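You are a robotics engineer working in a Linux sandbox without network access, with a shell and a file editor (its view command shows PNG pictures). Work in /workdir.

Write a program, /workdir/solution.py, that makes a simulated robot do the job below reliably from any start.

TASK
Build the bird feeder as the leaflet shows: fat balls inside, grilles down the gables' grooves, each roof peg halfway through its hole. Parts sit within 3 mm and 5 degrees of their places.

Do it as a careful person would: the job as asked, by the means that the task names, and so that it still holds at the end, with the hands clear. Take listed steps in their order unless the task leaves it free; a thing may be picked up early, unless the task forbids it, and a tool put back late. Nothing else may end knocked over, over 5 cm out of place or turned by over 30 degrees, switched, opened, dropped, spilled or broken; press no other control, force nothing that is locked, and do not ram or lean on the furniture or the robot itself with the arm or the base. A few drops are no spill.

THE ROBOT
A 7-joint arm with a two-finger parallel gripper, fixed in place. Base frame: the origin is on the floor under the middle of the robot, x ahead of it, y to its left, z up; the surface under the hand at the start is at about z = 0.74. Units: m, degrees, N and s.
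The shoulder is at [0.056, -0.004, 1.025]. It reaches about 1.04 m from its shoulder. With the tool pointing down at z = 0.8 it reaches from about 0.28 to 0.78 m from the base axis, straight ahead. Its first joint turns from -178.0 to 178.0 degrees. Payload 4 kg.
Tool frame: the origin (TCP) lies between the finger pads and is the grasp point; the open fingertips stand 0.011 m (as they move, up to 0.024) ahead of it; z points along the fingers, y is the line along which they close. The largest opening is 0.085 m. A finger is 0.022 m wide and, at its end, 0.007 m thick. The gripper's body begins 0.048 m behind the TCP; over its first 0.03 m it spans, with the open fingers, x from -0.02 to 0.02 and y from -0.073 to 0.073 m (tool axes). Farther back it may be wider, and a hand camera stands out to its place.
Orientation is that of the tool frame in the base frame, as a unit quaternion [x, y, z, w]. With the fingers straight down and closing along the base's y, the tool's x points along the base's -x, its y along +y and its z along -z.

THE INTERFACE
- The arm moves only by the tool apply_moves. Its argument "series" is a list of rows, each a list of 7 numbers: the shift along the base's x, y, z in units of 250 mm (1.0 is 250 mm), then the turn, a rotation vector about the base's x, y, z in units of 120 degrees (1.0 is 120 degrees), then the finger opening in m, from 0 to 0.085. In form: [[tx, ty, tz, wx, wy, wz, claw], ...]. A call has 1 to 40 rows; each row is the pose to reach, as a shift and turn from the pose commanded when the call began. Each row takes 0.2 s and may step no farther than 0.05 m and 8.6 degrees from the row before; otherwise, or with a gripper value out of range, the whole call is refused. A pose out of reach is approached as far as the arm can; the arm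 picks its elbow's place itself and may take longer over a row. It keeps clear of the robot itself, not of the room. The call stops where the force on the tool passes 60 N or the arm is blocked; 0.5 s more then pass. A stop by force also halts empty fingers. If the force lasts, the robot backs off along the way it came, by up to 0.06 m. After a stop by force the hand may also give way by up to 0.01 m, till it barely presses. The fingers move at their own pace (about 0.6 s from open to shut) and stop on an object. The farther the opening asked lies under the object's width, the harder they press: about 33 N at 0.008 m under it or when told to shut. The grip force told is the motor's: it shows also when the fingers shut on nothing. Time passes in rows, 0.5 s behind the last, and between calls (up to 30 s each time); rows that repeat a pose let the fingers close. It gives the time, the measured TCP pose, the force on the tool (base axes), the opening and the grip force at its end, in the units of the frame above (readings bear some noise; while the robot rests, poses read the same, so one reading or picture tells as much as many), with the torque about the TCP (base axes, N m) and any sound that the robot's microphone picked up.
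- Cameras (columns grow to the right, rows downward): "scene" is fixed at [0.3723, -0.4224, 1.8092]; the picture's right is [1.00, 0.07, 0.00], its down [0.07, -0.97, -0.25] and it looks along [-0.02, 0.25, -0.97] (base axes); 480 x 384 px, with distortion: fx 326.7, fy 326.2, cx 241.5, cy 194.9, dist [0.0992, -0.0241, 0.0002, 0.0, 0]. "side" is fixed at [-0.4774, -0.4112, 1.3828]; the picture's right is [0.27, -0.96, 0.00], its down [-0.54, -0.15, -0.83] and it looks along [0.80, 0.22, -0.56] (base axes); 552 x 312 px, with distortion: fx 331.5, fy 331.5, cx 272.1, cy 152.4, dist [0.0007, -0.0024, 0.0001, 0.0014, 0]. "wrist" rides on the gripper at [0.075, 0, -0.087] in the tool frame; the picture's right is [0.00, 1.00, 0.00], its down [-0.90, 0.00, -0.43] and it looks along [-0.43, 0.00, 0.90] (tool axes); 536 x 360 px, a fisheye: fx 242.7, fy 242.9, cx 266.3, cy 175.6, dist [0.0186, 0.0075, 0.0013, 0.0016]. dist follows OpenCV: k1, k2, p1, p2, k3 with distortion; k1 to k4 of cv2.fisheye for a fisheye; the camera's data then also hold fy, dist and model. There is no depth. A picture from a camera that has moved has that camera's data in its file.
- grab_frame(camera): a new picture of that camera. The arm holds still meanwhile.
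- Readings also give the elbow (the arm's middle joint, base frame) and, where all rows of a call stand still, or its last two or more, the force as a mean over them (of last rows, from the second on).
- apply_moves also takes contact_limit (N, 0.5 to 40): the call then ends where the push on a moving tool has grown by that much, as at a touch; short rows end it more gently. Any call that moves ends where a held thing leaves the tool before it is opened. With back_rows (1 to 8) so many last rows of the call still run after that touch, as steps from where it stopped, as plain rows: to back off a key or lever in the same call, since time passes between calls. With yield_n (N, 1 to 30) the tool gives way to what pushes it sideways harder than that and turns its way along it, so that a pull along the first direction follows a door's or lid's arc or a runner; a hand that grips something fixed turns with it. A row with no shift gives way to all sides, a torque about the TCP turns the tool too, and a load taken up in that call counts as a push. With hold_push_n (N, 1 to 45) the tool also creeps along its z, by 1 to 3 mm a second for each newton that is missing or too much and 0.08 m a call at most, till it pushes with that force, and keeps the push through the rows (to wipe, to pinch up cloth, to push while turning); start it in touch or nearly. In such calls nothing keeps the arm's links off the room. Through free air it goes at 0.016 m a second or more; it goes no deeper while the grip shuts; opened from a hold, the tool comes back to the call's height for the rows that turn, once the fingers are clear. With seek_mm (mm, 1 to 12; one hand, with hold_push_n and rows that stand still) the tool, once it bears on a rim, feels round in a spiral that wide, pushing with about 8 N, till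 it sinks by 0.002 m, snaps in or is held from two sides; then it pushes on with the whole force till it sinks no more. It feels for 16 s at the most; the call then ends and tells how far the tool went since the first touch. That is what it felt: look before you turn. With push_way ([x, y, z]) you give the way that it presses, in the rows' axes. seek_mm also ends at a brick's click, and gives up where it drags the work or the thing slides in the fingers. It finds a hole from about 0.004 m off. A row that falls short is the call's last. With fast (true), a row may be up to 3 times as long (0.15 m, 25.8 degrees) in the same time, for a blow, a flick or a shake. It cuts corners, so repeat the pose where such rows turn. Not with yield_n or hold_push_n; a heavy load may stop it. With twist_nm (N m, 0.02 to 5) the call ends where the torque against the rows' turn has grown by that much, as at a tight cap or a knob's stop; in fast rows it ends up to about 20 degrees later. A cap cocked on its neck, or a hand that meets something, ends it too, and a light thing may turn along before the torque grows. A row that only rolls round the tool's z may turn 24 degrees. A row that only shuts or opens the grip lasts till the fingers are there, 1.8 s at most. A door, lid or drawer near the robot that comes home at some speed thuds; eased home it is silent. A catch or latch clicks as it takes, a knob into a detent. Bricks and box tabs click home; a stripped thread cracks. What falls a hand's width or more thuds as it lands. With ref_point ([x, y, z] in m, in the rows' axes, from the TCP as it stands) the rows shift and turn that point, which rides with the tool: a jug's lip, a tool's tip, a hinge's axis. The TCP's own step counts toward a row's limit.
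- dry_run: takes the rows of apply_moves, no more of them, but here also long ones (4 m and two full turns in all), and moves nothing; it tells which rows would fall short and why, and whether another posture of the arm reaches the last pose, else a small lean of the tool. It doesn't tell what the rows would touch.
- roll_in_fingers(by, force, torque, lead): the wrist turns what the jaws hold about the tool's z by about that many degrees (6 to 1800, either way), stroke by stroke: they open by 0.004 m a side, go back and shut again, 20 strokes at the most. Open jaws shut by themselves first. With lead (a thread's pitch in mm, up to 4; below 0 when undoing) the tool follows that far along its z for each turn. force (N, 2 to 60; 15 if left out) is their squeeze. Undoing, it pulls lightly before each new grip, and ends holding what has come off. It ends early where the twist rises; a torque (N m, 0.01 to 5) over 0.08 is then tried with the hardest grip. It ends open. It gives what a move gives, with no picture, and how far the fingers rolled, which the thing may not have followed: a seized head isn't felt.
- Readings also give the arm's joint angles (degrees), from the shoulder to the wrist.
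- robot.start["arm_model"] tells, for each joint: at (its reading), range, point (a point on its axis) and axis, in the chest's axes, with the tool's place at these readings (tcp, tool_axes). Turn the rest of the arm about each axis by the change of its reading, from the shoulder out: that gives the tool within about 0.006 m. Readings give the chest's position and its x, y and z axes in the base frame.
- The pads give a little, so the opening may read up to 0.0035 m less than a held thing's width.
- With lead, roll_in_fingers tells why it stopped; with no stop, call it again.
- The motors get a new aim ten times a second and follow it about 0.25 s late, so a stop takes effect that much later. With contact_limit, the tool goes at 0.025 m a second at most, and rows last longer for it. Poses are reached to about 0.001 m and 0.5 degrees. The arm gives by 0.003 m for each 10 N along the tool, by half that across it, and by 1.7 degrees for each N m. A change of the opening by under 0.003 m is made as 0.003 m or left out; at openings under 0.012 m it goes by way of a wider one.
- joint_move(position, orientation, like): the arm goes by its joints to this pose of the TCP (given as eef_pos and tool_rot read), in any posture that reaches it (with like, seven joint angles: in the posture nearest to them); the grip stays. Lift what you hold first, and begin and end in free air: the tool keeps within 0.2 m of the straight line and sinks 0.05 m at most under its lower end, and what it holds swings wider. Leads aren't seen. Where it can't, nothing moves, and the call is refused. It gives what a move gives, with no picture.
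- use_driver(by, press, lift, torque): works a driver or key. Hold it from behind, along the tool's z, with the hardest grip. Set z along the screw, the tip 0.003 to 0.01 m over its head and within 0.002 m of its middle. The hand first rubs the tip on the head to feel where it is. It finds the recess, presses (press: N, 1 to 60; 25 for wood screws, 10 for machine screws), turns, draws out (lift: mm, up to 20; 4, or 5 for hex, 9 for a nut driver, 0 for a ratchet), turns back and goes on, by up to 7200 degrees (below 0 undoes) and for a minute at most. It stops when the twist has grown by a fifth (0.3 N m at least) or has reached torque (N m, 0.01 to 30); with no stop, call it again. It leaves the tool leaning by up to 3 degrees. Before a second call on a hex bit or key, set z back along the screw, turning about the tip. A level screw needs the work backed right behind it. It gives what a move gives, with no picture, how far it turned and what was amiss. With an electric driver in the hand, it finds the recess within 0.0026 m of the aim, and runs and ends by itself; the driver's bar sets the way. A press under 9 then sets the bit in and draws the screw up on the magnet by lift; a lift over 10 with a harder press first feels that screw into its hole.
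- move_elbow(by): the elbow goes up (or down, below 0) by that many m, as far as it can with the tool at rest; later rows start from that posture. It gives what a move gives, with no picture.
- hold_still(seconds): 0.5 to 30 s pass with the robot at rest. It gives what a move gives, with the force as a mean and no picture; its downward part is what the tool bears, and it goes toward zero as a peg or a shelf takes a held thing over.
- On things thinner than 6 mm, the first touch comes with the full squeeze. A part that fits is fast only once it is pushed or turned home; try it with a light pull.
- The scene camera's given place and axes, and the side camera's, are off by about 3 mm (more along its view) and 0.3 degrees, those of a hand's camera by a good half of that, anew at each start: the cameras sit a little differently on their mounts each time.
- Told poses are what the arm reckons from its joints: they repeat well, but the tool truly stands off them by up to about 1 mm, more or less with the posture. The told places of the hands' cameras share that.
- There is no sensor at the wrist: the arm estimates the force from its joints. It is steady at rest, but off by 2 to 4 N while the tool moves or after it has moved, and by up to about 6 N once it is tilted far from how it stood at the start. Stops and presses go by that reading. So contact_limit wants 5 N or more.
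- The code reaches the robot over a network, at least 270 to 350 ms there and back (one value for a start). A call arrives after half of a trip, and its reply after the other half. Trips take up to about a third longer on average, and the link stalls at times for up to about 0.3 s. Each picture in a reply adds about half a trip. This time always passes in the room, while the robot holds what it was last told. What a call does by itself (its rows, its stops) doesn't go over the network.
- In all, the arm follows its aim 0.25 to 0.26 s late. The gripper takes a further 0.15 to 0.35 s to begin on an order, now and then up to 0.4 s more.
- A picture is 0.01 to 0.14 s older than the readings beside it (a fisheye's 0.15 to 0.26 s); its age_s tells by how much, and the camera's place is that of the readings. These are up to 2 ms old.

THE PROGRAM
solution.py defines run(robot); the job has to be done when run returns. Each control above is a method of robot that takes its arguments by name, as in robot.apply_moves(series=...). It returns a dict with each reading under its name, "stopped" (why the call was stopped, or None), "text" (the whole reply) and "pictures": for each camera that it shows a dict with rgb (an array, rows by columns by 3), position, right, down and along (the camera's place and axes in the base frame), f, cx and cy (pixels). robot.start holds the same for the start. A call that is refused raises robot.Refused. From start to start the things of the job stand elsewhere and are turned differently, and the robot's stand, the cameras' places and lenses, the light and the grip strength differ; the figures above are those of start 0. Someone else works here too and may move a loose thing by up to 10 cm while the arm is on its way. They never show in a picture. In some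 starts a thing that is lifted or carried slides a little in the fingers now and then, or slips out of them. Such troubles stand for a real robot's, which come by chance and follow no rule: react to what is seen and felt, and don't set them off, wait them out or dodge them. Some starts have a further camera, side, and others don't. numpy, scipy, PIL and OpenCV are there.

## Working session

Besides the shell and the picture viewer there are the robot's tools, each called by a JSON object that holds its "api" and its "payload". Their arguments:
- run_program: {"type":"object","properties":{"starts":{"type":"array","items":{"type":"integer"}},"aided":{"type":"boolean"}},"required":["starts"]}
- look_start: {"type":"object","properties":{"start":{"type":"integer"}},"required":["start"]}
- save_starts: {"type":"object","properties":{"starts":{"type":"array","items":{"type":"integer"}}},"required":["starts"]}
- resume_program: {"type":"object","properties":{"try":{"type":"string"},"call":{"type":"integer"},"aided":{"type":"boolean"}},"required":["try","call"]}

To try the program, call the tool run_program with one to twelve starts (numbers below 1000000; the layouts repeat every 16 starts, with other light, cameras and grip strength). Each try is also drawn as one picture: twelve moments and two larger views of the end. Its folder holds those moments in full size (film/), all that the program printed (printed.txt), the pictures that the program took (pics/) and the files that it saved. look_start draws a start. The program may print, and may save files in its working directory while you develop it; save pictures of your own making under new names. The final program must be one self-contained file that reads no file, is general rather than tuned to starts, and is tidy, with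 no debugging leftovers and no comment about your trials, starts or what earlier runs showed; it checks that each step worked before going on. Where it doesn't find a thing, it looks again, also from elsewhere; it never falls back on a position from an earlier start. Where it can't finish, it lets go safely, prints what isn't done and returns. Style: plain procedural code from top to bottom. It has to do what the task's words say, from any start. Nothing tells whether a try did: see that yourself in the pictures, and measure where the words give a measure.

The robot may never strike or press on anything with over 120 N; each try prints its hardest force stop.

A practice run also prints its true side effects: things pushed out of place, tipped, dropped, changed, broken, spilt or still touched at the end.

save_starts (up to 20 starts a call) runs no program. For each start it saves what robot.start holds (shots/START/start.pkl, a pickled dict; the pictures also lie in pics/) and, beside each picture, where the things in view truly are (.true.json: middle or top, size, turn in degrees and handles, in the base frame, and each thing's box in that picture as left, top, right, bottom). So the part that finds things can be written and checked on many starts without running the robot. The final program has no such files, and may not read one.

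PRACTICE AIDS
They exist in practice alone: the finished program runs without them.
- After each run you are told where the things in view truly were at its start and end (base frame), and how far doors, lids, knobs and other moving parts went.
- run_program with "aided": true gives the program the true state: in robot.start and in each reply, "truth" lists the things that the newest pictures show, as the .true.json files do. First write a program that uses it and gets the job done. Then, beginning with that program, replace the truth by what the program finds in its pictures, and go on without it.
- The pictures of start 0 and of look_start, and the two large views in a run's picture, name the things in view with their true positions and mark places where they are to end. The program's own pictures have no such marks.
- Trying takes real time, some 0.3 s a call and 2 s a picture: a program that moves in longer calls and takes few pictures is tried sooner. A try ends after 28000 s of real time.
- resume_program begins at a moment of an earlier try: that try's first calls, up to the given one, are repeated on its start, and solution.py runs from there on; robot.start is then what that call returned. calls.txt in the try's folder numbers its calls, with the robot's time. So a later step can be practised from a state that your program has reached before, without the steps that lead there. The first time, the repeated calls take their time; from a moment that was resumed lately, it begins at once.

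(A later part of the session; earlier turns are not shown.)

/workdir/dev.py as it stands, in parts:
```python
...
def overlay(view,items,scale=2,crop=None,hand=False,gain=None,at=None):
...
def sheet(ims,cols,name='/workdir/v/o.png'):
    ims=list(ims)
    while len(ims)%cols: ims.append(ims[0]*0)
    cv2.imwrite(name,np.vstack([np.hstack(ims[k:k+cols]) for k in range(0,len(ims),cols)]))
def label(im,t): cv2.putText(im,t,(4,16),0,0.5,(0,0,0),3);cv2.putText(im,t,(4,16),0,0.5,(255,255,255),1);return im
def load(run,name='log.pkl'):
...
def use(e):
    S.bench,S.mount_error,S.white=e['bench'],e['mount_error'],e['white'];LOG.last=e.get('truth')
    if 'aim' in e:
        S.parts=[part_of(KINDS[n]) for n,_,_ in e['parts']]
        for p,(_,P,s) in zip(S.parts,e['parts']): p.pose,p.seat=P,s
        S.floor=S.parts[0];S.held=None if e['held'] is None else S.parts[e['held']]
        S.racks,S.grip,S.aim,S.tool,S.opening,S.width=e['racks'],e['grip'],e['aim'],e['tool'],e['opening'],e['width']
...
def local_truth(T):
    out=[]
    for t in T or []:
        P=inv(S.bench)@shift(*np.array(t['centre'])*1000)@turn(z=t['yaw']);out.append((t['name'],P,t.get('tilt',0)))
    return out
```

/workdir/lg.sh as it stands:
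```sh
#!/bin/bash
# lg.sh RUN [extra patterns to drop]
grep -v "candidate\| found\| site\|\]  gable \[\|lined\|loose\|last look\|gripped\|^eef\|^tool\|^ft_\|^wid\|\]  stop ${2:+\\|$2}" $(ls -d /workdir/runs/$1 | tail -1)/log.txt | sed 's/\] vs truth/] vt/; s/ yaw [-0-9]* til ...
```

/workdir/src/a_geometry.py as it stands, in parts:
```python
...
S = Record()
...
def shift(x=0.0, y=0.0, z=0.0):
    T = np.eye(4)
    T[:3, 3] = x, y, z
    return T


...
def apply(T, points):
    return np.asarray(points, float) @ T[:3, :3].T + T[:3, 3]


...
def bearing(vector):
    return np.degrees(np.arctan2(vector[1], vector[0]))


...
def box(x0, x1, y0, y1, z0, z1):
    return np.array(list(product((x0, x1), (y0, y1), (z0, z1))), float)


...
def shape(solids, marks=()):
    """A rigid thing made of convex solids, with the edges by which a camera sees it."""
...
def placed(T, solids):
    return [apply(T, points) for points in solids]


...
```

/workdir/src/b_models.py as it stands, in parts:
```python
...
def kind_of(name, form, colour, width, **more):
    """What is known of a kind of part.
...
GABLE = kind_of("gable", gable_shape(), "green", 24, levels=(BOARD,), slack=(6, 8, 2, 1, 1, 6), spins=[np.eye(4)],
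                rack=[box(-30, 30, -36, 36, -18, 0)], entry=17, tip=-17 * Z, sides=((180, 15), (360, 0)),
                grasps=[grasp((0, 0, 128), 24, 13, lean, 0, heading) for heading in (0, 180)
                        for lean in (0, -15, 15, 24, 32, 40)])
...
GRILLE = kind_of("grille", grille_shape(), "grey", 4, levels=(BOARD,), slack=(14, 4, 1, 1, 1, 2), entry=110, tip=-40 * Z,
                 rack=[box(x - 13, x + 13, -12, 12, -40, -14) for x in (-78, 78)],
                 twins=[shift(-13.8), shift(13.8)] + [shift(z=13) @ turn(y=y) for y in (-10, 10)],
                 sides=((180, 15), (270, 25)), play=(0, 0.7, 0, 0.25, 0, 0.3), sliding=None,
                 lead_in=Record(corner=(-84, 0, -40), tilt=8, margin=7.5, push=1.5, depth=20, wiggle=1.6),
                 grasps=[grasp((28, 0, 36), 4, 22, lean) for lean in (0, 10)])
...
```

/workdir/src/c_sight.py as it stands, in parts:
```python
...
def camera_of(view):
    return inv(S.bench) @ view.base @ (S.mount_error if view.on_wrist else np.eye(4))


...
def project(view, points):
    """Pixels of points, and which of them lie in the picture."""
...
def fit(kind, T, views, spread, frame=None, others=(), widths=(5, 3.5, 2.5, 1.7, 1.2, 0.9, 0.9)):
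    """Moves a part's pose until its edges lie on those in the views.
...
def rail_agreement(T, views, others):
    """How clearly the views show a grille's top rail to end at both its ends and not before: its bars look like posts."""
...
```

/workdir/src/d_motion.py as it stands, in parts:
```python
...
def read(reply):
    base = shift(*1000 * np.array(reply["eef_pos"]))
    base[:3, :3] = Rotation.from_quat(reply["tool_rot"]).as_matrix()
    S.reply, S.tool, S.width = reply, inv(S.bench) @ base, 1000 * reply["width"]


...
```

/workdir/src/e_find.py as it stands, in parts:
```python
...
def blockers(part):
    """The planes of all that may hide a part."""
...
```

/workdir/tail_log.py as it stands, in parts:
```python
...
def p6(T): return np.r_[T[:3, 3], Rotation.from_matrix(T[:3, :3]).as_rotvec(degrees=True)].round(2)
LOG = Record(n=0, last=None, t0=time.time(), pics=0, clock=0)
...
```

View /workdir/v/o.png

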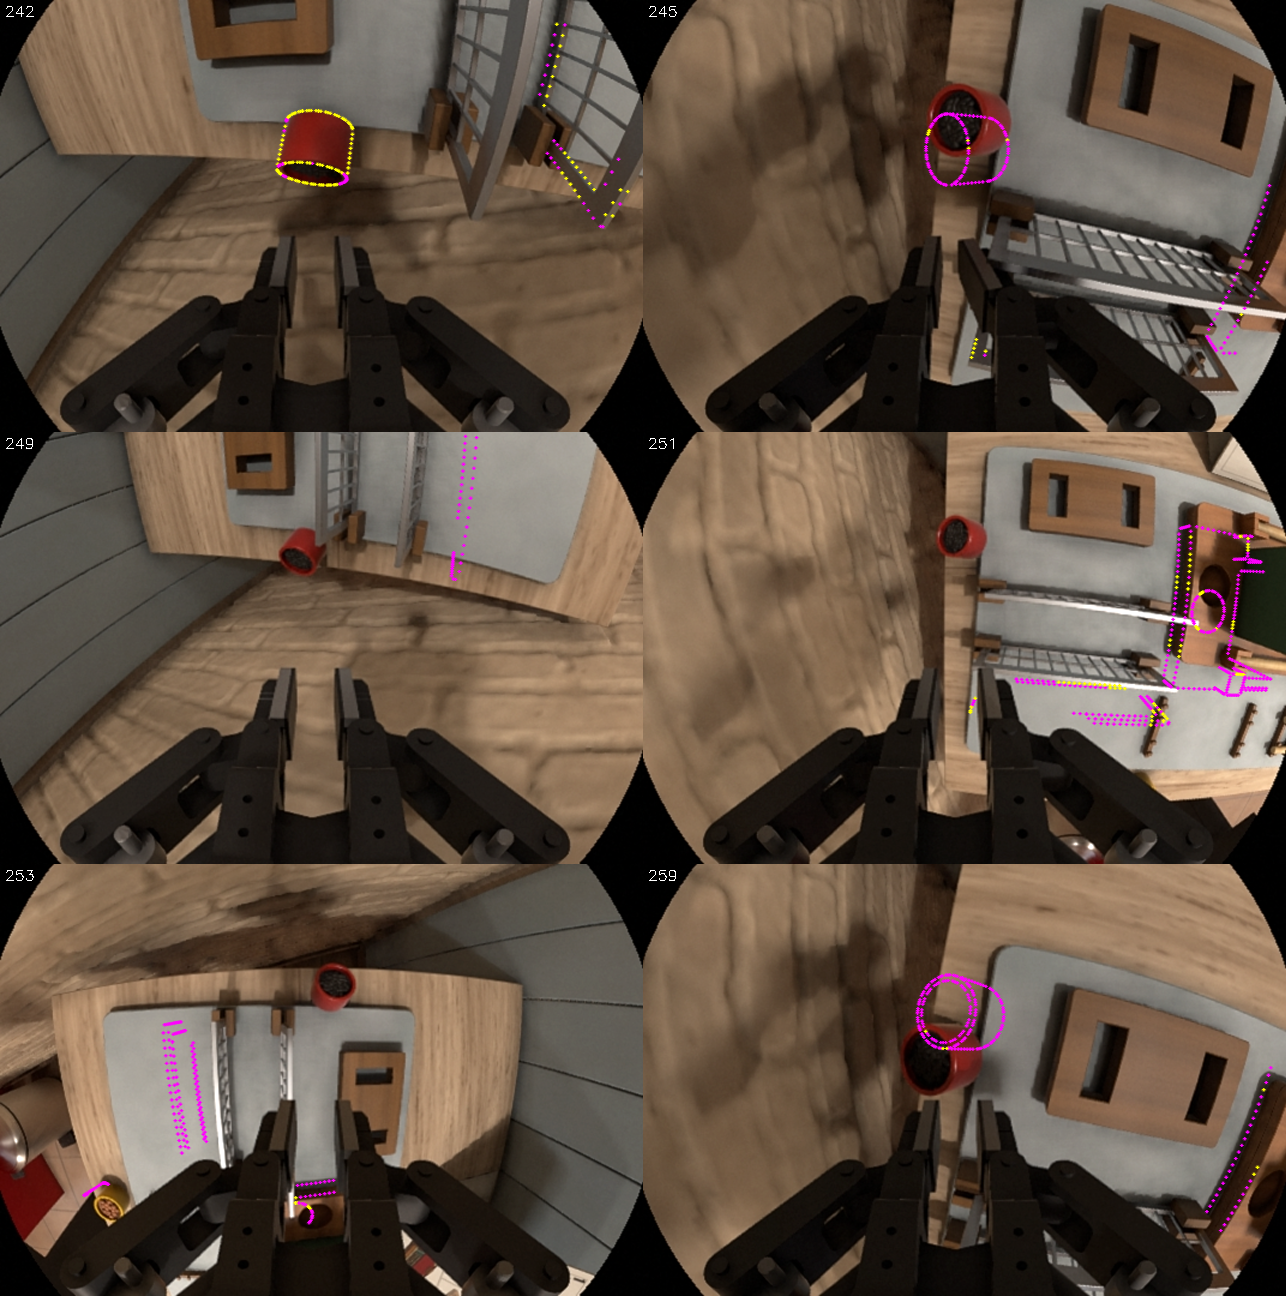

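```bash
cd /workdir && grep "candidate grille" runs/023_start408/log.txt | cut -c1-170; for r in runs/02[23]_*; do echo -n "$(basename $r):$(grep -c '^\[2[0-9]/13\] found\|^\[3[0-9]/1[34]\] found' $r/log.txt) "; done; echo; grep -h "candidate grille" runs/023_*/log.txt | awk '$(NF-1)>0.25' | cut -c1-120 | head -70
```

```text
[27/13]  candidate grille [-270.72 -90.48 15.52 -0.14 -0.32 -0.03] 0.26 0.65 0.0
[27/13]  candidate grille [-232.4 -34.33 15.11 0.82 -0.14 0.08] 0.25 0.34 0.0
[27/13]  candidate grille [-291.97 -28.2 16.18 -1.26 -3.85 173.36] 0.23 0.32 0.0
[27/13]  candidate grille [-270.73 -90.49 15.64 -0.14 -0.31 -0.02] 0.23 0.65 0.0
[27/13]  candidate grille [-278.51 -95.02 15.52 0.88 0.08 5.33] 0.22 0.31 0.0
[27/13]  candidate grille [-167.49 -6.95 16.46 -1.87 -1.81 90.16] 0.21 0.15 0.0
[27/13]  candidate grille [-233.02 11.93 29.05 6.6 -10.25 -1.47] 0.2 0.15 0.0
[27/13]  candidate grille [-232.4 -34.33 15.11 0.82 -0.14 0.08] 0.25 0.34 0.0
[27/13]  candidate grille [-291.97 -28.2 16.18 -1.26 -3.85 173.36] 0.23 0.32 0.0
[27/13]  candidate grille [-168.15 9.25 16.41 -2.52 -2.56 90.05] 0.21 0.17 0.0
[27/13]  candidate grille [-270.96 -90.31 15.38 0.07 -0.01 -0.06] 0.21 0.56 1.0
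[27/13]  candidate grille [-233.02 11.93 29.05 6.6 -10.25 -1.47] 0.2 0.15 0.0
[27/13]  candidate grille [166.45 -155.53 17.06 -7.97 -0.09 2.76] 0.19 0.26 0.0
[27/13]  candidate grille [-232.45 -38.89 18.06 -1.26 -3.87 168.94] 0.19 0.24 0.0
022_start320:14 022_start322:14 022_start323:14 022_start324:14 022_start326:14 022_start327:14 022_start329:14 022_start331:14 022_start332:14 022_start333:14 022_start334:14 022_start335:13 023_start401:14 023_start402:14 023_start403:14 023_start404:14 023_start405:14 023_start407:14 023_start408:13 023_start409:14 023_start410:14 023_start411:14 023_start412:14 023_start414:14 
[27/13]  candidate grille [-236.53 -33.99 15.35 1.4  0.05 0.61] 0.29 0.34 0.0
[27/13]  candidate grille [-274.2 -90.31 15.81 -0.11 0.01 0.05] 0.27 0.65 0.0
[27/13]  candidate grille [-274.47 -33.86 15.36 1.74 -0.57 -0.04] 0.26 0.59 0.0
[27/13]  candidate grille [-274.17 -90.34 15.97 -0.34 0.11 0.23] 0.24 0.64 0.0
[27/13]  candidate grille [-237.93 -85.15 14.86 0.1 -0.4  5.3] 0.23 0.33 0.0
[27/13]  candidate grille [-237.17 -34.02 14.42 0.87 0.49 0.57] 0.22 0.34 0.0
[27/13]  candidate grille [-236.53 -33.99 15.35 1.4  0.05 0.61] 0.29 0.34 0.0
[27/13]  candidate grille [-274.47 -33.86 15.36 1.74 -0.57 -0.04] 0.26 0.59 0.0
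[27/13]  candidate grille [-237.17 -34.02 14.42 0.87 0.49 0.57] 0.22 0.34 0.0
[27/13]  candidate grille [-274.65 -87.01 15.8  2.02 0.33 1.94] 0.21 0.44 0.88
[27/13]  candidate grille [-275.46 -31.36 17.45 0.43 -6.52 178.69] 0.2 0.54 0.0
[27/13]  candidate grille [-234.4 -37.15 14.77 0.79 -0.19 0.16] 0.33 0.35 0.0
[27/13]  candidate grille [-272.38 -36.5 15.79 1.84 0.12 0.04] 0.32 0.7 0.0
[27/13]  candidate grille [-272.06 -92.74 15.82 -0.11 0.24 0.16] 0.29 0.68 0.0
[27/13]  candidate grille [-303.52 -32.66 16.51 1.28 0.68 -0.37] 0.26 0.37 0.0
[27/13]  candidate grille [-293.02 -92.95 16.61 -0.94 0.43 0.93] 0.25 0.38 0.0
[27/13]  candidate grille [-234.37 -37.15 14.67 0.85 1.26 0.3] 0.25 0.37 0.0
[27/13]  candidate grille [-271.9 -92.87 15.88 -0.34 0.3  0.34] 0.22 0.67 0.0
[27/13]  candidate grille [-272.06 -92.74 15.82 -0.11 0.24 0.16] 0.29 0.68 0.0
[27/13]  candidate grille [-293.02 -92.95 16.61 -0.94 0.43 0.93] 0.25 0.38 0.0
[27/13]  candidate grille [-231.82 -87.81 15.86 0.52 2.12 5.23] 0.22 0.32 0.0
[27/13]  candidate grille [-279.34 -93.  15.9 -0.46 0.38 0.29] 0.22 0.4 0.0
[27/13]  candidate grille [-438.87 -150.9 16.03 0.95 1.69 91.74] 0.21 0.28 0.0
[27/13]  candidate grille [-32.92 150.17 14.38 1.16 -0.88 -4.73] 0.21 0.28 0.0
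[27/13]  candidate grille [6.11 146.09 29.86 -3.48 8.85 -1.01] 0.21 0.38 0.0
[27/13]  candidate grille [-234.41 -37.27 13.94 0.54 -0.1  0.26] 0.29 0.39 0.0
[27/13]  candidate grille [-272.42 -93.13 15.09 -0.09 -0.42 0.03] 0.29 0.66 0.0
[27/13]  candidate grille [-272.35 -93.22 14.97 -0.44 -0.44 0.21] 0.27 0.66 0.0
[27/13]  candidate grille [-273.23 -37.2 13.94 -0.5 -1.12 179.97] 0.26 0.66 0.0
[27/13]  candidate grille [-272.88 -34.15 16.45 0.25 8.21 -179.68] 0.22 0.57 0.0
[27/13]  candidate grille [-339.47 -93.98 14.99 -0.85 -0.33 0.59] 0.21 0.28 0.0
[27/13]  candidate grille [-272.13 -93.59 15.44 -0.28 -0.18 0.59] 0.21 0.62 0.0
[27/13]  candidate grille [-234.41 -37.27 13.94 0.54 -0.1  0.26] 0.29 0.39 0.0
[27/13]  candidate grille [-273.23 -37.2 13.94 -0.5 -1.12 179.97] 0.26 0.66 0.0
[27/13]  candidate grille [-272.88 -34.15 16.45 0.25 8.21 -179.68] 0.22 0.57 0.0
[27/13]  candidate grille [-353.92 -33.42 29.85 14.65 0.15 173.98] 0.21 0.3 0.0
[27/13]  candidate grille [-234.33 -37.21 13.83 0.57 -0.46 0.15] 0.21 0.39 0.0
[27/13]  candidate grille [-234.68 -31.73 14.48 2.53 -0.27 0.12] 0.31 0.35 0.0
[27/13]  candidate grille [-273.32 -88.66 15.15 -0.28 0.11 0.04] 0.29 0.67 0.0
[27/13]  candidate grille [-273.4 -31.79 14.64 2.65 -0.28 -0.21] 0.29 0.65 0.0
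[27/13]  candidate grille [-273.6 -88.67 15.15 -0.28 0.12 0.02] 0.28 0.67 0.0
[27/13]  candidate grille [-234.63 -31.71 14.52 2.54 -0.12 0.16] 0.23 0.34 0.0
[27/13]  candidate grille [-239.08 -88.66 15.45 -0.45 0.19 178.82] 0.23 0.34 0.0
[27/13]  candidate grille [-273. -29.76 15.95 1.64 9.07 -179.68] 0.23 0.6 0.0
[27/13]  candidate grille [-234.68 -31.73 14.48 2.53 -0.27 0.12] 0.31 0.35 0.0
[27/13]  candidate grille [-273.4 -31.79 14.64 2.65 -0.28 -0.21] 0.29 0.65 0.0
[27/13]  candidate grille [-234.63 -31.71 14.52 2.54 -0.12 0.16] 0.23 0.34 0.0
[27/13]  candidate grille [-273. -29.76 15.95 1.64 9.07 -179.68] 0.23 0.6 0.0
[27/13]  candidate grille [-273.48 -36.46 15.2  1.45 -0.47 0.07] 0.3 0.71 0.0
[27/13]  candidate grille [-273.16 -92.37 15.71 -0.08 -0.09 0.27] 0.29 0.69 0.0
[27/13]  candidate grille [-273.84 -35.88 15.06 2.24 -0.17 0.05] 0.28 0.72 0.0
[27/13]  candidate grille [-291.85 -92.97 27.63 -0.33 10.29 1.69] 0.27 0.37 0.0
[27/13]  candidate grille [-273.47 -36.24 15.35 0.29 2.83 -179.86] 0.24 0.71 0.0
[27/13]  candidate grille [-230.94 -36.21 15.47 1.63 0.2  0.54] 0.23 0.37 0.0
[27/13]  candidate grille [-440.14 -150.28 15.59 0.53 0.75 90.41] 0.22 0.29 0.0
[27/13]  candidate grille [-273.16 -92.37 15.71 -0.08 -0.09 0.27] 0.29 0.69 0.0
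[27/13]  candidate grille [-291.85 -92.97 27.63 -0.33 10.29 1.69] 0.27 0.37 0.0
[27/13]  candidate grille [-440.14 -150.28 15.59 0.53 0.75 90.41] 0.22 0.29 0.0
[27/13]  candidate grille [-234.11 -89.75 15.71 0.37 0.44 3.11] 0.22 0.42 0.0
[27/13]  candidate grille [-422.63 -250.92 15.5  2.48 1.93 95.85] 0.2 0.29 0.0
[27/13]  candidate grille [-323.68 -96.69 28.81 -1.68 -8.94 7.25] 0.2 0.36 0.0
[27/13]  candidate grille [-438.86 -201.17 15.9  0.7  0.45 92.64] 0.19 0.28 0.0
[27/13]  candidate grille [-234.88 -34.04 28.61 1.35 -9.8 -0.75] 0.3 0.42 0.0
[27/13]  candidate grille [-272.97 -89.14 14.8 -0.03 -0.06 -0.18] 0.29 0.65 0.0
[27/13]  candidate grille [-273.65 -32.58 15.02 0.01 -2.75 179.8] 0.27 0.63 0.0
[27/13]  candidate grille [-273.04 -89.14 14.89 -0.04 0.01 -0.19] 0.24 0.65 0.0
[27/13]  candidate grille [-235.93 -33.12 15.64 1.15 0.41 -0.12] 0.22 0.35 0.0
[27/13]  candidate grille [-222.17 -88.21 14.65 1.5  2.07 -179.77] 0.22 0.33 0.0
[27/13]  candidate grille [-273.46 -29.92 16.81 -1.91 -4.77 177.93] 0.2 0.45 0.0
[27/13]  candidate grille [-234.88 -34.04 28.61 1.35 -9.8 -0.75] 0.3 0.42 0.0
```

```bash
cd /workdir && ./lg.sh 023_start404 | sed -n '/===== peanut/,$p' | head -24; echo; ./lg.sh 023_start407 | sed -n '/===== grille/,$p' | head -60; echo; ./lg.sh 023_start412 | sed -n '/===== gable/,$p' | head -50
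```

```text
[274/77] ===== peanut cup [132. 0. 5.] call 274 real 1002 cpu 117 clock 589.8
[278/79] located peanut cup [-242.29 -188.96 -9.57 0.  0.  0.08] 0.75 0.77 vs truth [0.5 0.1 -0.6] t 0
[278/79] plan 31.0 [228. 25. -0.] 56
[285/80]  !! stopped in row 6: the held thing left the tool; the commanded pose is now the measured one heard: thud [0.6, 1.1, 1.1]
[285/80]  short [-369.01 -186.48 21.48 -0.03 -0.17 23.35] [136.69 4.15 174.52] [204.18 24.94 -0.16] [-16.0, 35.0, -3.9, 77.1, -22.4, 75.9, -67.9] [-23
[285/80] TROUBLE stopped in row 6: the held thing left the tool; the commanded pose is now the measured one
[297/85] located peanut cup [-224.83 -167.98 -5.29 -84.25 37.41 -37.41] 0.71 0.72 vs truth [0.4 -0.9 -1.3] t 90
[297/85] TROUBLE there is no way to grip the peanut cup
[302/87] located peanut cup [-225.07 -167.91 -5.33 84.4 -36.86 -36.87] 0.53 0.56 vs truth [0.1 -0.8 -1.3] t 90
[302/87] TROUBLE there is no way to grip the peanut cup
[307/89] located peanut cup [-224.83 -167.89 -5.42 84.22 -37.45 -37.45] 0.61 0.63 vs truth [0.4 -0.8 -1.4] t 90
[307/89] TROUBLE there is no way to grip the peanut cup
[312/91] located peanut cup [-224.86 -168.19 -5.79 84.21 -37.5 -37.5] 0.77 0.81 vs truth [0.3 -1.1 -1.8] t 90
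[312/91] TROUBLE there is no way to grip the peanut cup
[317/93] located peanut cup [-225.17 -167.97 -5.41 -84.45 36.78 -36.78] 0.58 0.72 vs truth [0. -0.9 -1.4] t 90
[317/93] TROUBLE there is no way to grip the peanut cup
[322/95] located peanut cup [-224.81 -167.96 -5.79 84.3 -37.22 -37.22] 0.63 0.76 vs truth [0.4 -0.8 -1.8] t 90
[322/95] TROUBLE there is no way to grip the peanut cup
[327/97] located peanut cup [-224.87 -168.27 -5.56 -84.44 36.79 -36.79] 0.72 0.75 vs truth [0.3 -1.2 -1.6] t 90
[327/97] TROUBLE there is no way to grip the peanut cup
[332/99] located peanut cup [-225.08 -167.72 -5.02 -84.42 36.87 -36.87] 0.54 0.53 vs truth [0.1 -0.6 -1.] t 90
[332/99] TROUBLE there is no way to grip the peanut cup
[337/101] located peanut cup [-224.87 -167.81 -5.16 -84.36 37.07 -37.06] 0.62 0.7 vs truth [0.3 -0.7 -1.2] t 90
[337/101] TROUBLE there is no way to grip the peanut cup

[327/86] ===== grille [0. 31. 40.] call 327 real 1067 cpu 120 clock 647.5
[332/88] located grille [-232.8 -29.73 15.95 -0.  -0.02 179.4] 0.53 0.66 vs truth [40.5 5. -0.] t 0
[332/88] plan 3.7 [359.4 0.  0.01] 20
[341/90]  swing 11.75 0000000000000000000000000000000000000000
[341/90]  swung [5.94 0. 5.04 0. 11.75 0.] vt [35. 1.2 -5.2] t 0
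[343/91]  swing 11.75 0000000000000000000000000000000000000000
[343/91]  swung [13.01 0. 8.86 -0. 23.5 0.] vt [28.8 0.3 -2.9] t 12
[343/91] TROUBLE the grille isn't in the fingers as it was
[394/93] located grille [-240.73 -30.29 15.44 0.  0.01 179.87] 0.42 0.45 vs truth [30.5 30.6 -14.6] t 44
[394/93] plan 3.7 [359.87 -0. -0.01] 20
[403/94] TROUBLE the fingers missed the grille
[408/96] located grille [-273.06 -88.36 17.91 0.  -0.  -0.78] 0.56 0.55 vs truth [0.3 1.5 1.9] t 2
[408/96] plan 3.7 [359.22 0.  0.] 20
[413/97] TROUBLE the hand met something on its way to the grille
[418/99] located grille [-240.55 -34.77 16.17 -0.08 -0. -179.72] 0.36 0.3 vs truth [30.7 26.1 -13.8] t 44
[418/99] TROUBLE the grille isn't where it was
[429/104] located grille [-273.74 -89.55 16.62 0.03 0.  -0.75] 0.55 0.58 vs truth [-0.3 0.3 0.6] t 2
[429/104] TROUBLE there is no way to grip the grille
[434/106] located grille [-273.04 -82.75 15.85 -0.  0.  0.67] 0.38 0.29 vs truth [0.4 7.1 -0.2] t 2
[434/106] TROUBLE there is no way to grip the grille
[439/108] located grille [-270.22 -83.97 30.22 -1.98 -9.35 0.63] 0.59 0.65 vs truth [3.2 5.9 14.2] t 2
[439/108] TROUBLE there is no way to grip the grille
[444/110] located grille [-280.62 -76.36 15.36 -0.07 0.02 179.98] 0.42 0.43 vs truth [-7.2 13.5 -0.6] t 2
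[444/110] TROUBLE there is no way to grip the grille
[449/112] located grille [-271.86 -80.78 15.19 -0.01 0.  -0.09] 0.58 0.52 vs truth [1.5 9.1 -0.8] t 2
[449/112] plan 14.2 [179.91 0.  0.01] 20
[453/113] TROUBLE the hand met something on its way to the grille
[458/115] located grille [-290.44 -77.94 15.3  0.  -0.01 -177.1] 0.39 0.42 vs truth [-17. 11.9 -0.7] t 2
[458/115] plan 15.4 [182.9 -0.  0.01] 20
[462/116] TROUBLE the hand met something on its way to the grille
[464/116] END real 1461 cpu 138 clock 1012.3

[27/13] ===== gable [-88. 0. 0.] call 27 real 513 cpu 84 clock 60.3
[32/15] located gable [-230.2 59.85 -7.05 -0.01 -0. 179.78] 0.53 0.5 vs truth [1. 0.6 -0.5] t 0
[32/15] grooves -34.86
[32/15] plan 3.6 [359.78 0.01 0.] 40
[39/16]  !! stopped in row 6: the held thing left the tool; the commanded pose is now the measured one [] [1.9, 1.8, -0.2]
[39/16]  short [-42.85 17.88 14.25 -0.1 -0.08 0.1] [-88.5 -0.42 179.25] [359.87 0.03 0.06] [-25.3, 34.0, 3.7, 73.4, -2.1, 72.6, 73.9] [-131.35 17.46 1
[39/16] TROUBLE stopped in row 6: the held thing left the tool; the commanded pose is now the measured one
[53/21] located gable [-300.14 60.04 -6.81 -0.01 -0. 179.99] 0.56 0.68 vs truth [1.1 0.2 -0.3] t 0
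[53/21] grooves 25.55
[53/21] plan 3.6 [179.99 -0. -0.] 40
[62/23] grip [-0.34 0.31 0.25 -0.15 0.18 -0.01] 0.63 [-0.36 0.45 0.4 -0.24 0.24 -0.09] 0.63 vs truth [2. 0.3 -1.8] t 1
[64/24] grip [-0.24 0.31 0.2 -0.12 0.24 0.01] 0.58 [-0.19 0.44 0.45 -0.24 0.36 -0.07] 0.58 vs truth [2.1 0.5 -1.8] t 0
[69/24] put 0 17.01 [0.44 0.07 17.01] [-0.07 -0.04 -0.15] [1.1, 0.7, -1.3] True False
[76/24] put 1 16.71 [-0.36 -0.24 16.71] [-0.07 -0.04 -0.15] [1.2, 0.6, 0.7] True False
[84/25] grip [-0.28 0.27 0.12 -0.11 0.19 0.03] 0.59 [-0.25 0.33 0.36 -0.16 0.28 -0.12] 0.6 vs truth [2.1 0.5 -1.8] t 0
[86/25] put 2 0.01 [0.24 0.4 0.01] [-0.07 -0.04 -0.15] [1.5, 0.1, 2.1] False False
[94/27] located gable [-88.49 -0.53 -0.81 0.05 -0.04 0.01] 0.59 0.68 vs truth [0.6 0.2 -0.3] t 0
[94/27] grooves 35.23
[94/27] FITTED gable 0.6 0.2 TRUE [-89.1 -0.7 -0.5] t 0 floor [-2.1 0. 0.]
[94/27] ===== gable [88. 0. 0.] call 94 real 637 cpu 91 clock 212.0
[99/29] located gable [-357.64 78.65 -8.04 0.71 2.53 94.12] 0.03 0.03 vs truth [-182.9 -89.5 41.5] t 99
[99/29] TROUBLE the gable isn't where it was
[112/34] located gable [-55.11 -24.62 -6.22 -0. -0. 62.16] 0.06 0.1 vs truth [33.9 -23.9 -5.7] t 0
[112/34] TROUBLE the gable isn't where it was
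[382/155]  off aim [1.22 0.72 -1.4 -0.12 -0.3 0.03] 2.0
[434/178] END real 1343 cpu 198 clock 1041.1
```

```bash
cd /workdir && python - <<'E'
import glob,re,os
tot=set();full={}
for d in sorted(glob.glob('runs/0*')):
    if not os.path.exists(d+'/log.txt'): continue
    L=open(d+'/log.txt').read().split('\n');step='';n=0
    for l in L:
        if '=====' in l: step=l.split('=====')[1].split('[')[0];n+=1
        if ('left the tool' in l and '!!' in l) or 'left the fingers' in l or "isn't in the fingers" in l:
            print(os.path.basename(d),step,l[:60], 'thud' if 'thud' in l else '')
    s=int(re.sub(r'\D','',d.split('start')[1].split('_')[0]))
    full[s]=max(full.get(s,0),n)
print(len(full),sum(full.values()),full)
E
```

```text
016_start209  grille  [353/96]  !! stopped in row 6: the held thing left the tool; 
016_start223  grille  [661/132] TROUBLE the grille isn't in the fingers as it was 
016_start223  grille  <run_path>.Trouble: the grille isn't in the fingers as it wa 
017_start208  grille  [1035/138]  !! stopped in row 9: the held thing left the too 
017_start210  sunflower seed cup  [243/72]  !! stopped in row 6: the held thing left the tool; 
017_start214  roof  [469/122]  !! stopped in row 5: the held thing left the tool 
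017_start214  roof  [469/122] TROUBLE the roof left the fingers 
017_start215  grille  [809/123]  !! stopped in row 16: the held thing left the too 
017_start217  grille  [318/93] TROUBLE the grille isn't in the fingers as it was 
017_start223  roof  [558/128]  !! stopped in row 5: the held thing left the tool 
017_start223  roof  [558/128] TROUBLE the roof left the fingers 
018_start211  grille  [479/33] TROUBLE the grille isn't in the fingers as it was 
022_start327  grille  [375/100]  !! stopped in row 7: the held thing left the tool 
022_start331  gable  [39/16]  !! stopped in row 6: the held thing left the tool;  
022_start331  grille  [332/93]  !! stopped in row 6: the held thing left the tool; 
023_start404  peanut cup  [285/80]  !! stopped in row 6: the held thing left the tool; thud
023_start407  grille  [343/91] TROUBLE the grille isn't in the fingers as it was 
023_start412  gable  [39/16]  !! stopped in row 6: the held thing left the tool;  
38 515 {0: 8, 209: 14, 210: 12, 211: 12, 212: 10, 213: 13, 214: 12, 215: 11, 216: 16, 217: 10, 218: 17, 219: 12, 223: 12, 208: 10, 320: 16, 322: 16, 323: 16, 324: 16, 326: 16, 327: 11, 329: 16, 331: 17, 332: 16, 333: 17, 334: 16, 335: 16, 401: 16, 402: 16, 403: 16, 404: 9, 405: 16, 407: 10, 408: 8, 409: 16, 410: 16, 411: 16, 412: 2, 414: 16}
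```

```bash
cd /workdir && grep -A1 "left the tool" runs/022_start331/log.txt runs/022_start327/log.txt runs/017_start210/log.txt runs/016_start209/log.txt| grep short | cut -c1-260; python - <<'E'
from dev import *
ims=[]
for run,c,name in (('022_start327',375,'grille'),('023_start412',39,'gable'),('023_start404',285,'peanut'),('023_start407',343,'grille')):
    E=[e for e in load(run) if e['call']>c]
    k={'022_start327':(0,1),'023_start412':(0,1),'023_start404':(3,4),'023_start407':(0,1)}[run]
    for i in k:
        e=E[i];use(e)
        ims.append(label(overlay(e['view'],[],1),f"{run} {e['call']}"))
        print(run,e['call'],[(n[:8],P[:3,3].round(0),round(bearing(P[:3,0])),t) for n,P,t in local_truth(e['truth']) if name in n])
sheet(ims,2)
E
```

```text
runs/022_start331/log.txt:[39/16]  short [-0.06 0.01 0.64 0.1 0.05 0.04] [-228.88 59.62 168.26] [180.07 -0.13 0.02] [67.4, 48.1, 59.9, 71.2, -40.5, 82.0, -101.4] [-228.94 59.63 168.9] [180.11 -0.08 -0.08] .289, 1.3019] joints allow a turn about the tool's z of
runs/022_start331/log.txt:[332/93]  short [0.22 -0.04 0.99 -0.04 0.32 -0.21] [-300.24 -35.67 89.21] [360. -0.01 0.04] [30.8, 47.5, -38.8, 79.6, 30.9, 63.4, 15.6] [-300.02 -35.71 90.2] [359.79 -0.32 -0.] 518, 1.3121] joints allow a turn about the tool's z of: [
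runs/022_start327/log.txt:[375/100]  short [-143.79 -98.07 -88.8  0.05 0.23 -0.05] [-35.31 1.03 253.1] [359.82 0.02 0.04] [-8.5, 22.3, 19.6, 100.3, -8.8, 58.7, 76.3] [-179.1 -97.04 164.3] [359.77 -0.21 0.09] ow a turn about the tool's z of: [310.0, -170.0] che
022_start327 380 [('wire gri', array([ 2., 32., 40.]), 0, 0), ('wire gri', array([-229., -103.,   -4.]), 11, 90)]
022_start327 382 [('wire gri', array([ 2., 32., 40.]), 0, 0), ('wire gri', array([-229., -103.,   -4.]), 11, 90)]
023_start412 44 [('green ga', array([-301.,   60.,   56.]), 0, 0), ('green ga', array([-175.,  168.,   13.]), 175, 99)]
023_start412 46 [('green ga', array([-301.,   60.,   56.]), 0, 0), ('green ga', array([-175.,  168.,   13.]), 175, 99)]
023_start404 295 [('peanut c', array([-225., -167.,   -4.]), 132, 90)]
023_start404 297 [('peanut c', array([-225., -167.,   -4.]), 132, 90)]
023_start407 392 [('wire gri', array([-271.,  -61.,   30.]), 0, 44), ('wire gri', array([-273.,  -90.,   16.]), 0, 2)]
023_start407 394 [('wire gri', array([-271.,  -61.,   30.]), 0, 44), ('wire gri', array([-273.,  -90.,   16.]), 0, 2)]
```

View /workdir/v/o.png

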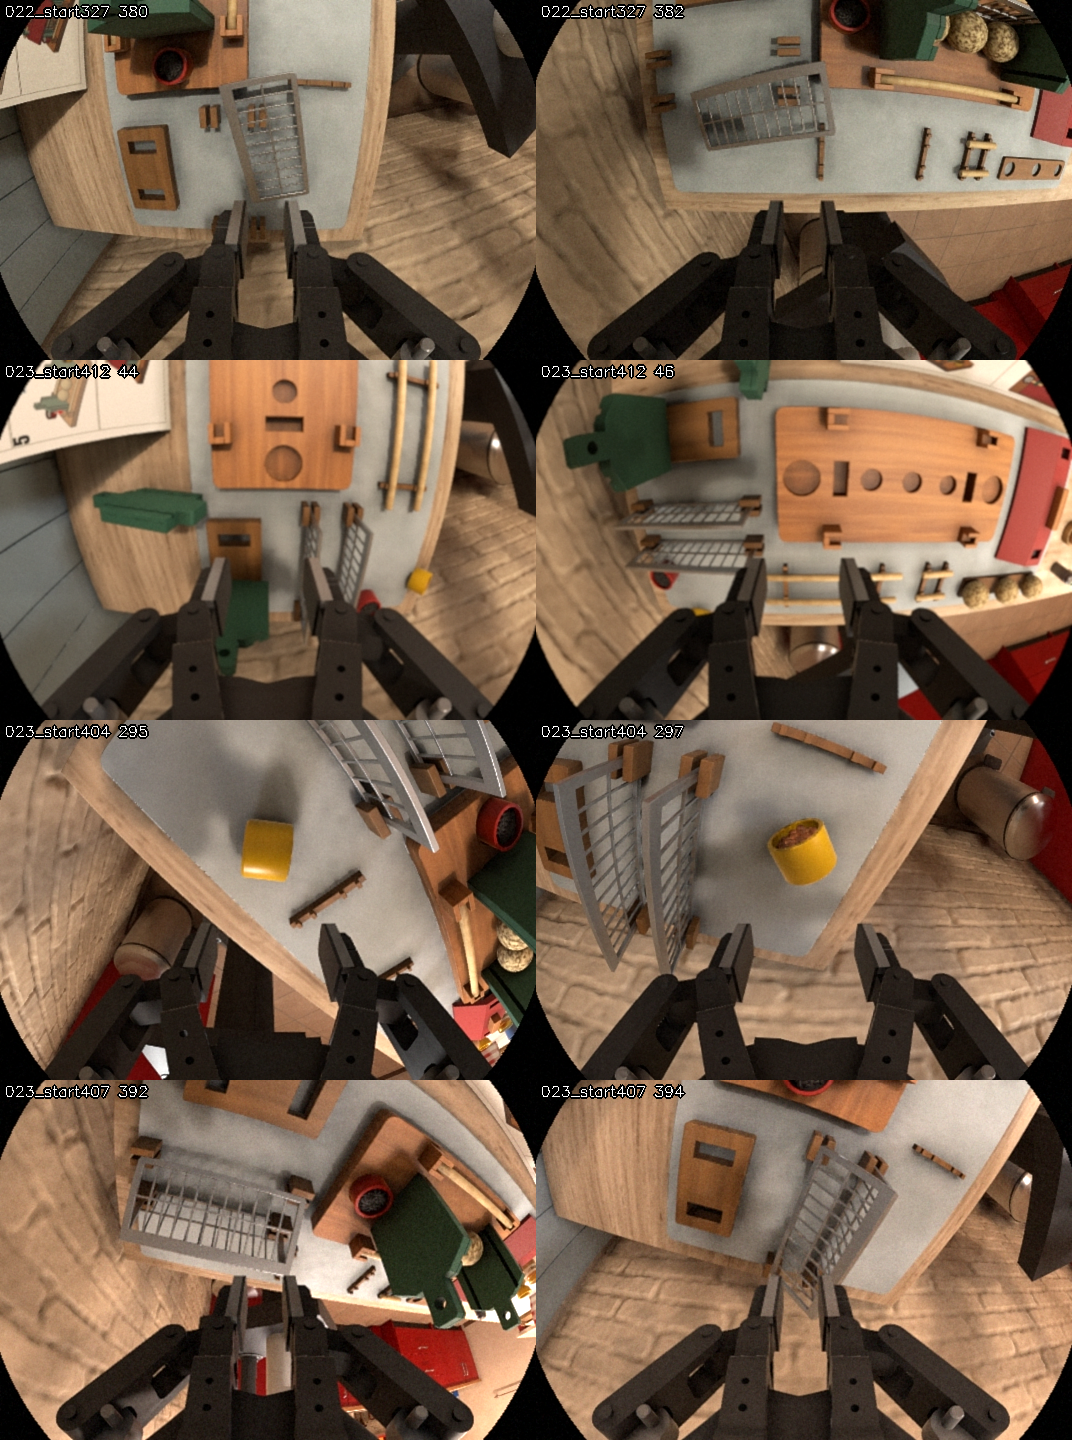

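```bash
cd /workdir && cat sub.py && cat > t_g5.py <<'E'
from dev import *
import sys
def note(*a): pass
for run in sorted(glob.glob('runs/02[23]_*'))[int(sys.argv[1])::2]:
    E=load(os.path.basename(run));C=load(os.path.basename(run),'check.pkl')
    use(C[0]);LOG.last=E[2]['truth']
    views=[e['view'] for e in E[:8]]
    tr=[P for n,P,t in local_truth(next(e['truth'] for e in E if sum('grille' in t['name'] for t in e['truth'])==2)) if 'grille' in n]
    for p in S.parts:
        if p.kind.name not in('floor','roof','gable'): p.pose=None
    S.racks=[pts for p in S.parts if p.kind is GABLE for pts in placed(p.pose,GABLE.rack)]
    out=[]
    for P in tr:
        near=sorted([v for v in views if project(v,P[None,:3,3])[1][0]],key=lambda v:norm(camera_of(v)[:3,3]-P[:3,3]))[:4]
        others=blockers(S.parts[10]);row=[]
        for k in range(-4,5):
            T=P@shift(13.82*k)
            pose,s=fit(GRILLE,T,near,np.add(GRILLE.slack,.02),T,others)
            row.append((s,rail_agreement(pose,near,others),(pose-P)[0,3]))
        row=np.array(row);good=abs(row[:,2])<4
        sc=row[:,0]*row[:,1]
        out.append(f"y{P[1,3]:.0f} right {sc[good].max():.2f} ({row[good,0].max():.2f}) wrong {sc[~good].max():.2f} at {row[~good][sc[~good].argmax(),2]:.0f} ({row[~good,0].max():.2f})")
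    print(os.path.basename(run),*out,flush=True)
E
(python t_g5.py 0 > /tmp/a.txt &  python t_g5.py 1 > /tmp/b.txt; wait); cat /tmp/a.txt /tmp/b.txt | sort
```

```text
def sub(f,*pairs):
    f='/workdir/src/'+f;s=open(f).read()
    for a,b in zip(pairs[::2],pairs[1::2]):
        assert a in s,(f,a)
        s=s.replace(a,b)
    open(f,'w').write(s)
022_start320 y-36 right 0.55 (0.55) wrong 0.28 at -9 (0.52) y-91 right 0.62 (0.62) wrong 0.28 at 59 (0.57)
022_start322 y-36 right 0.61 (0.61) wrong 0.30 at -10 (0.57) y-91 right 0.67 (0.67) wrong 0.32 at -25 (0.62)
022_start323 y-37 right 0.54 (0.54) wrong 0.24 at -11 (0.49) y-92 right 0.55 (0.55) wrong 0.29 at -10 (0.48)
022_start324 y-34 right 0.62 (0.62) wrong 0.30 at 38 (0.58) y-89 right 0.63 (0.63) wrong 0.35 at 46 (0.59)
022_start326 y-35 right 0.63 (0.63) wrong 0.31 at 38 (0.58) y-90 right 0.66 (0.66) wrong 0.42 at -11 (0.62)
022_start327 y-32 right 0.55 (0.55) wrong 0.29 at 14 (0.52) y-87 right 0.66 (0.66) wrong 0.37 at 45 (0.62)
022_start329 y-36 right 0.59 (0.59) wrong 0.30 at -11 (0.55) y-91 right 0.65 (0.65) wrong 0.32 at 45 (0.60)
022_start331 y-34 right 0.63 (0.63) wrong 0.38 at 38 (0.58) y-89 right 0.67 (0.67) wrong 0.31 at -11 (0.62)
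022_start332 y-37 right 0.58 (0.58) wrong 0.35 at 38 (0.57) y-92 right 0.64 (0.64) wrong 0.34 at -12 (0.61)
022_start333 y-34 right 0.64 (0.64) wrong 0.36 at -11 (0.59) y-89 right 0.66 (0.66) wrong 0.36 at 45 (0.61)
022_start334 y-36 right 0.61 (0.61) wrong 0.32 at 40 (0.56) y-91 right 0.65 (0.65) wrong 0.34 at 45 (0.60)
022_start335 y-39 right 0.56 (0.56) wrong 0.32 at 38 (0.51) y-94 right 0.61 (0.61) wrong 0.30 at -25 (0.57)
023_start401 y-35 right 0.59 (0.59) wrong 0.33 at 37 (0.58) y-90 right 0.65 (0.65) wrong 0.37 at 44 (0.61)
023_start402 y-39 right 0.70 (0.70) wrong 0.33 at -39 (0.65) y-94 right 0.69 (0.69) wrong 0.36 at 57 (0.65)
023_start403 y-38 right 0.63 (0.63) wrong 0.38 at 39 (0.58) y-92 right 0.65 (0.65) wrong 0.30 at -11 (0.60)
023_start404 y-33 right 0.63 (0.63) wrong 0.34 at 40 (0.59) y-87 right 0.67 (0.67) wrong 0.34 at 31 (0.62)
023_start405 y-37 right 0.71 (0.71) wrong 0.31 at -11 (0.67) y-92 right 0.69 (0.69) wrong 0.36 at -53 (0.65)
023_start407 y-35 right 0.64 (0.64) wrong 0.33 at 39 (0.59) y-90 right 0.65 (0.65) wrong 0.33 at -9 (0.60)
023_start408 y-35 right 0.57 (0.57) wrong 0.34 at 39 (0.54) y-90 right 0.65 (0.65) wrong 0.34 at 42 (0.61)
023_start409 y-35 right 0.56 (0.56) wrong 0.31 at 39 (0.52) y-90 right 0.63 (0.63) wrong 0.33 at 45 (0.59)
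023_start410 y-37 right 0.62 (0.62) wrong 0.31 at 37 (0.56) y-92 right 0.63 (0.63) wrong 0.34 at 29 (0.59)
023_start411 y-34 right 0.60 (0.60) wrong 0.36 at 38 (0.55) y-89 right 0.63 (0.63) wrong 0.30 at -25 (0.58)
023_start412 y-36 right 0.53 (0.53) wrong 0.31 at 40 (0.50) y-91 right 0.60 (0.60) wrong 0.30 at 44 (0.56)
023_start414 y-36 right 0.61 (0.61) wrong 0.32 at 39 (0.57) y-91 right 0.66 (0.66) wrong 0.42 at -9 (0.61)
```

```bash
cd /workdir && cat > t_rack.py <<'E'
from dev import *
E=load('023_start401');C=load('023_start401','check.pkl')
use(C[0]);gr=[p.pose for p in S.parts if p.kind is GRILLE];ga=[p.pose for p in S.parts if p.kind is GABLE]
print([p6(P) for P in gr+ga])
E=[e for e in load('022_start327') if e['call'] in (380,382,384)];C=load('022_start327','check.pkl')
use(C[0]);gr=[p.pose for p in S.parts if p.kind is GRILLE];ga=[p.pose for p in S.parts if p.kind is GABLE]
A=max(gr,key=lambda P:P[1,3]);A=shift(A[0,3],A[1,3],16)
use(E[0]);views=[e['view'] for e in E]
ims=[]
for e in E:
    use(e)
    k=kind_of('b',shape([box(66,92,s*3,s*10,-40,-14) for s in(-1,1)]+[box(-92,-66,s*3,s*10,-40,-14) for s in(-1,1)]),'orange',0)
    for at in (apply(A,(78,0,-20)),apply(A,(-78,0,-20))):
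        ims.append(overlay(e['view'],[(k,A)],6,crop=(420,420),at=at))
sheet(ims,3)
E
python t_rack.py
```

```text
[array([-274.2 ,  -90.31,   15.81,   -0.11,    0.01,    0.05]), array([-274.47,  -33.86,   15.36,    1.74,   -0.57,   -0.04]), array([-231.39,   60.05,   -5.22,   -0.25,    0.37, -179.71]), array([-301.36,   59.7 ,   -4.45,   -0.82,    0.51, -179.7 ])]
```

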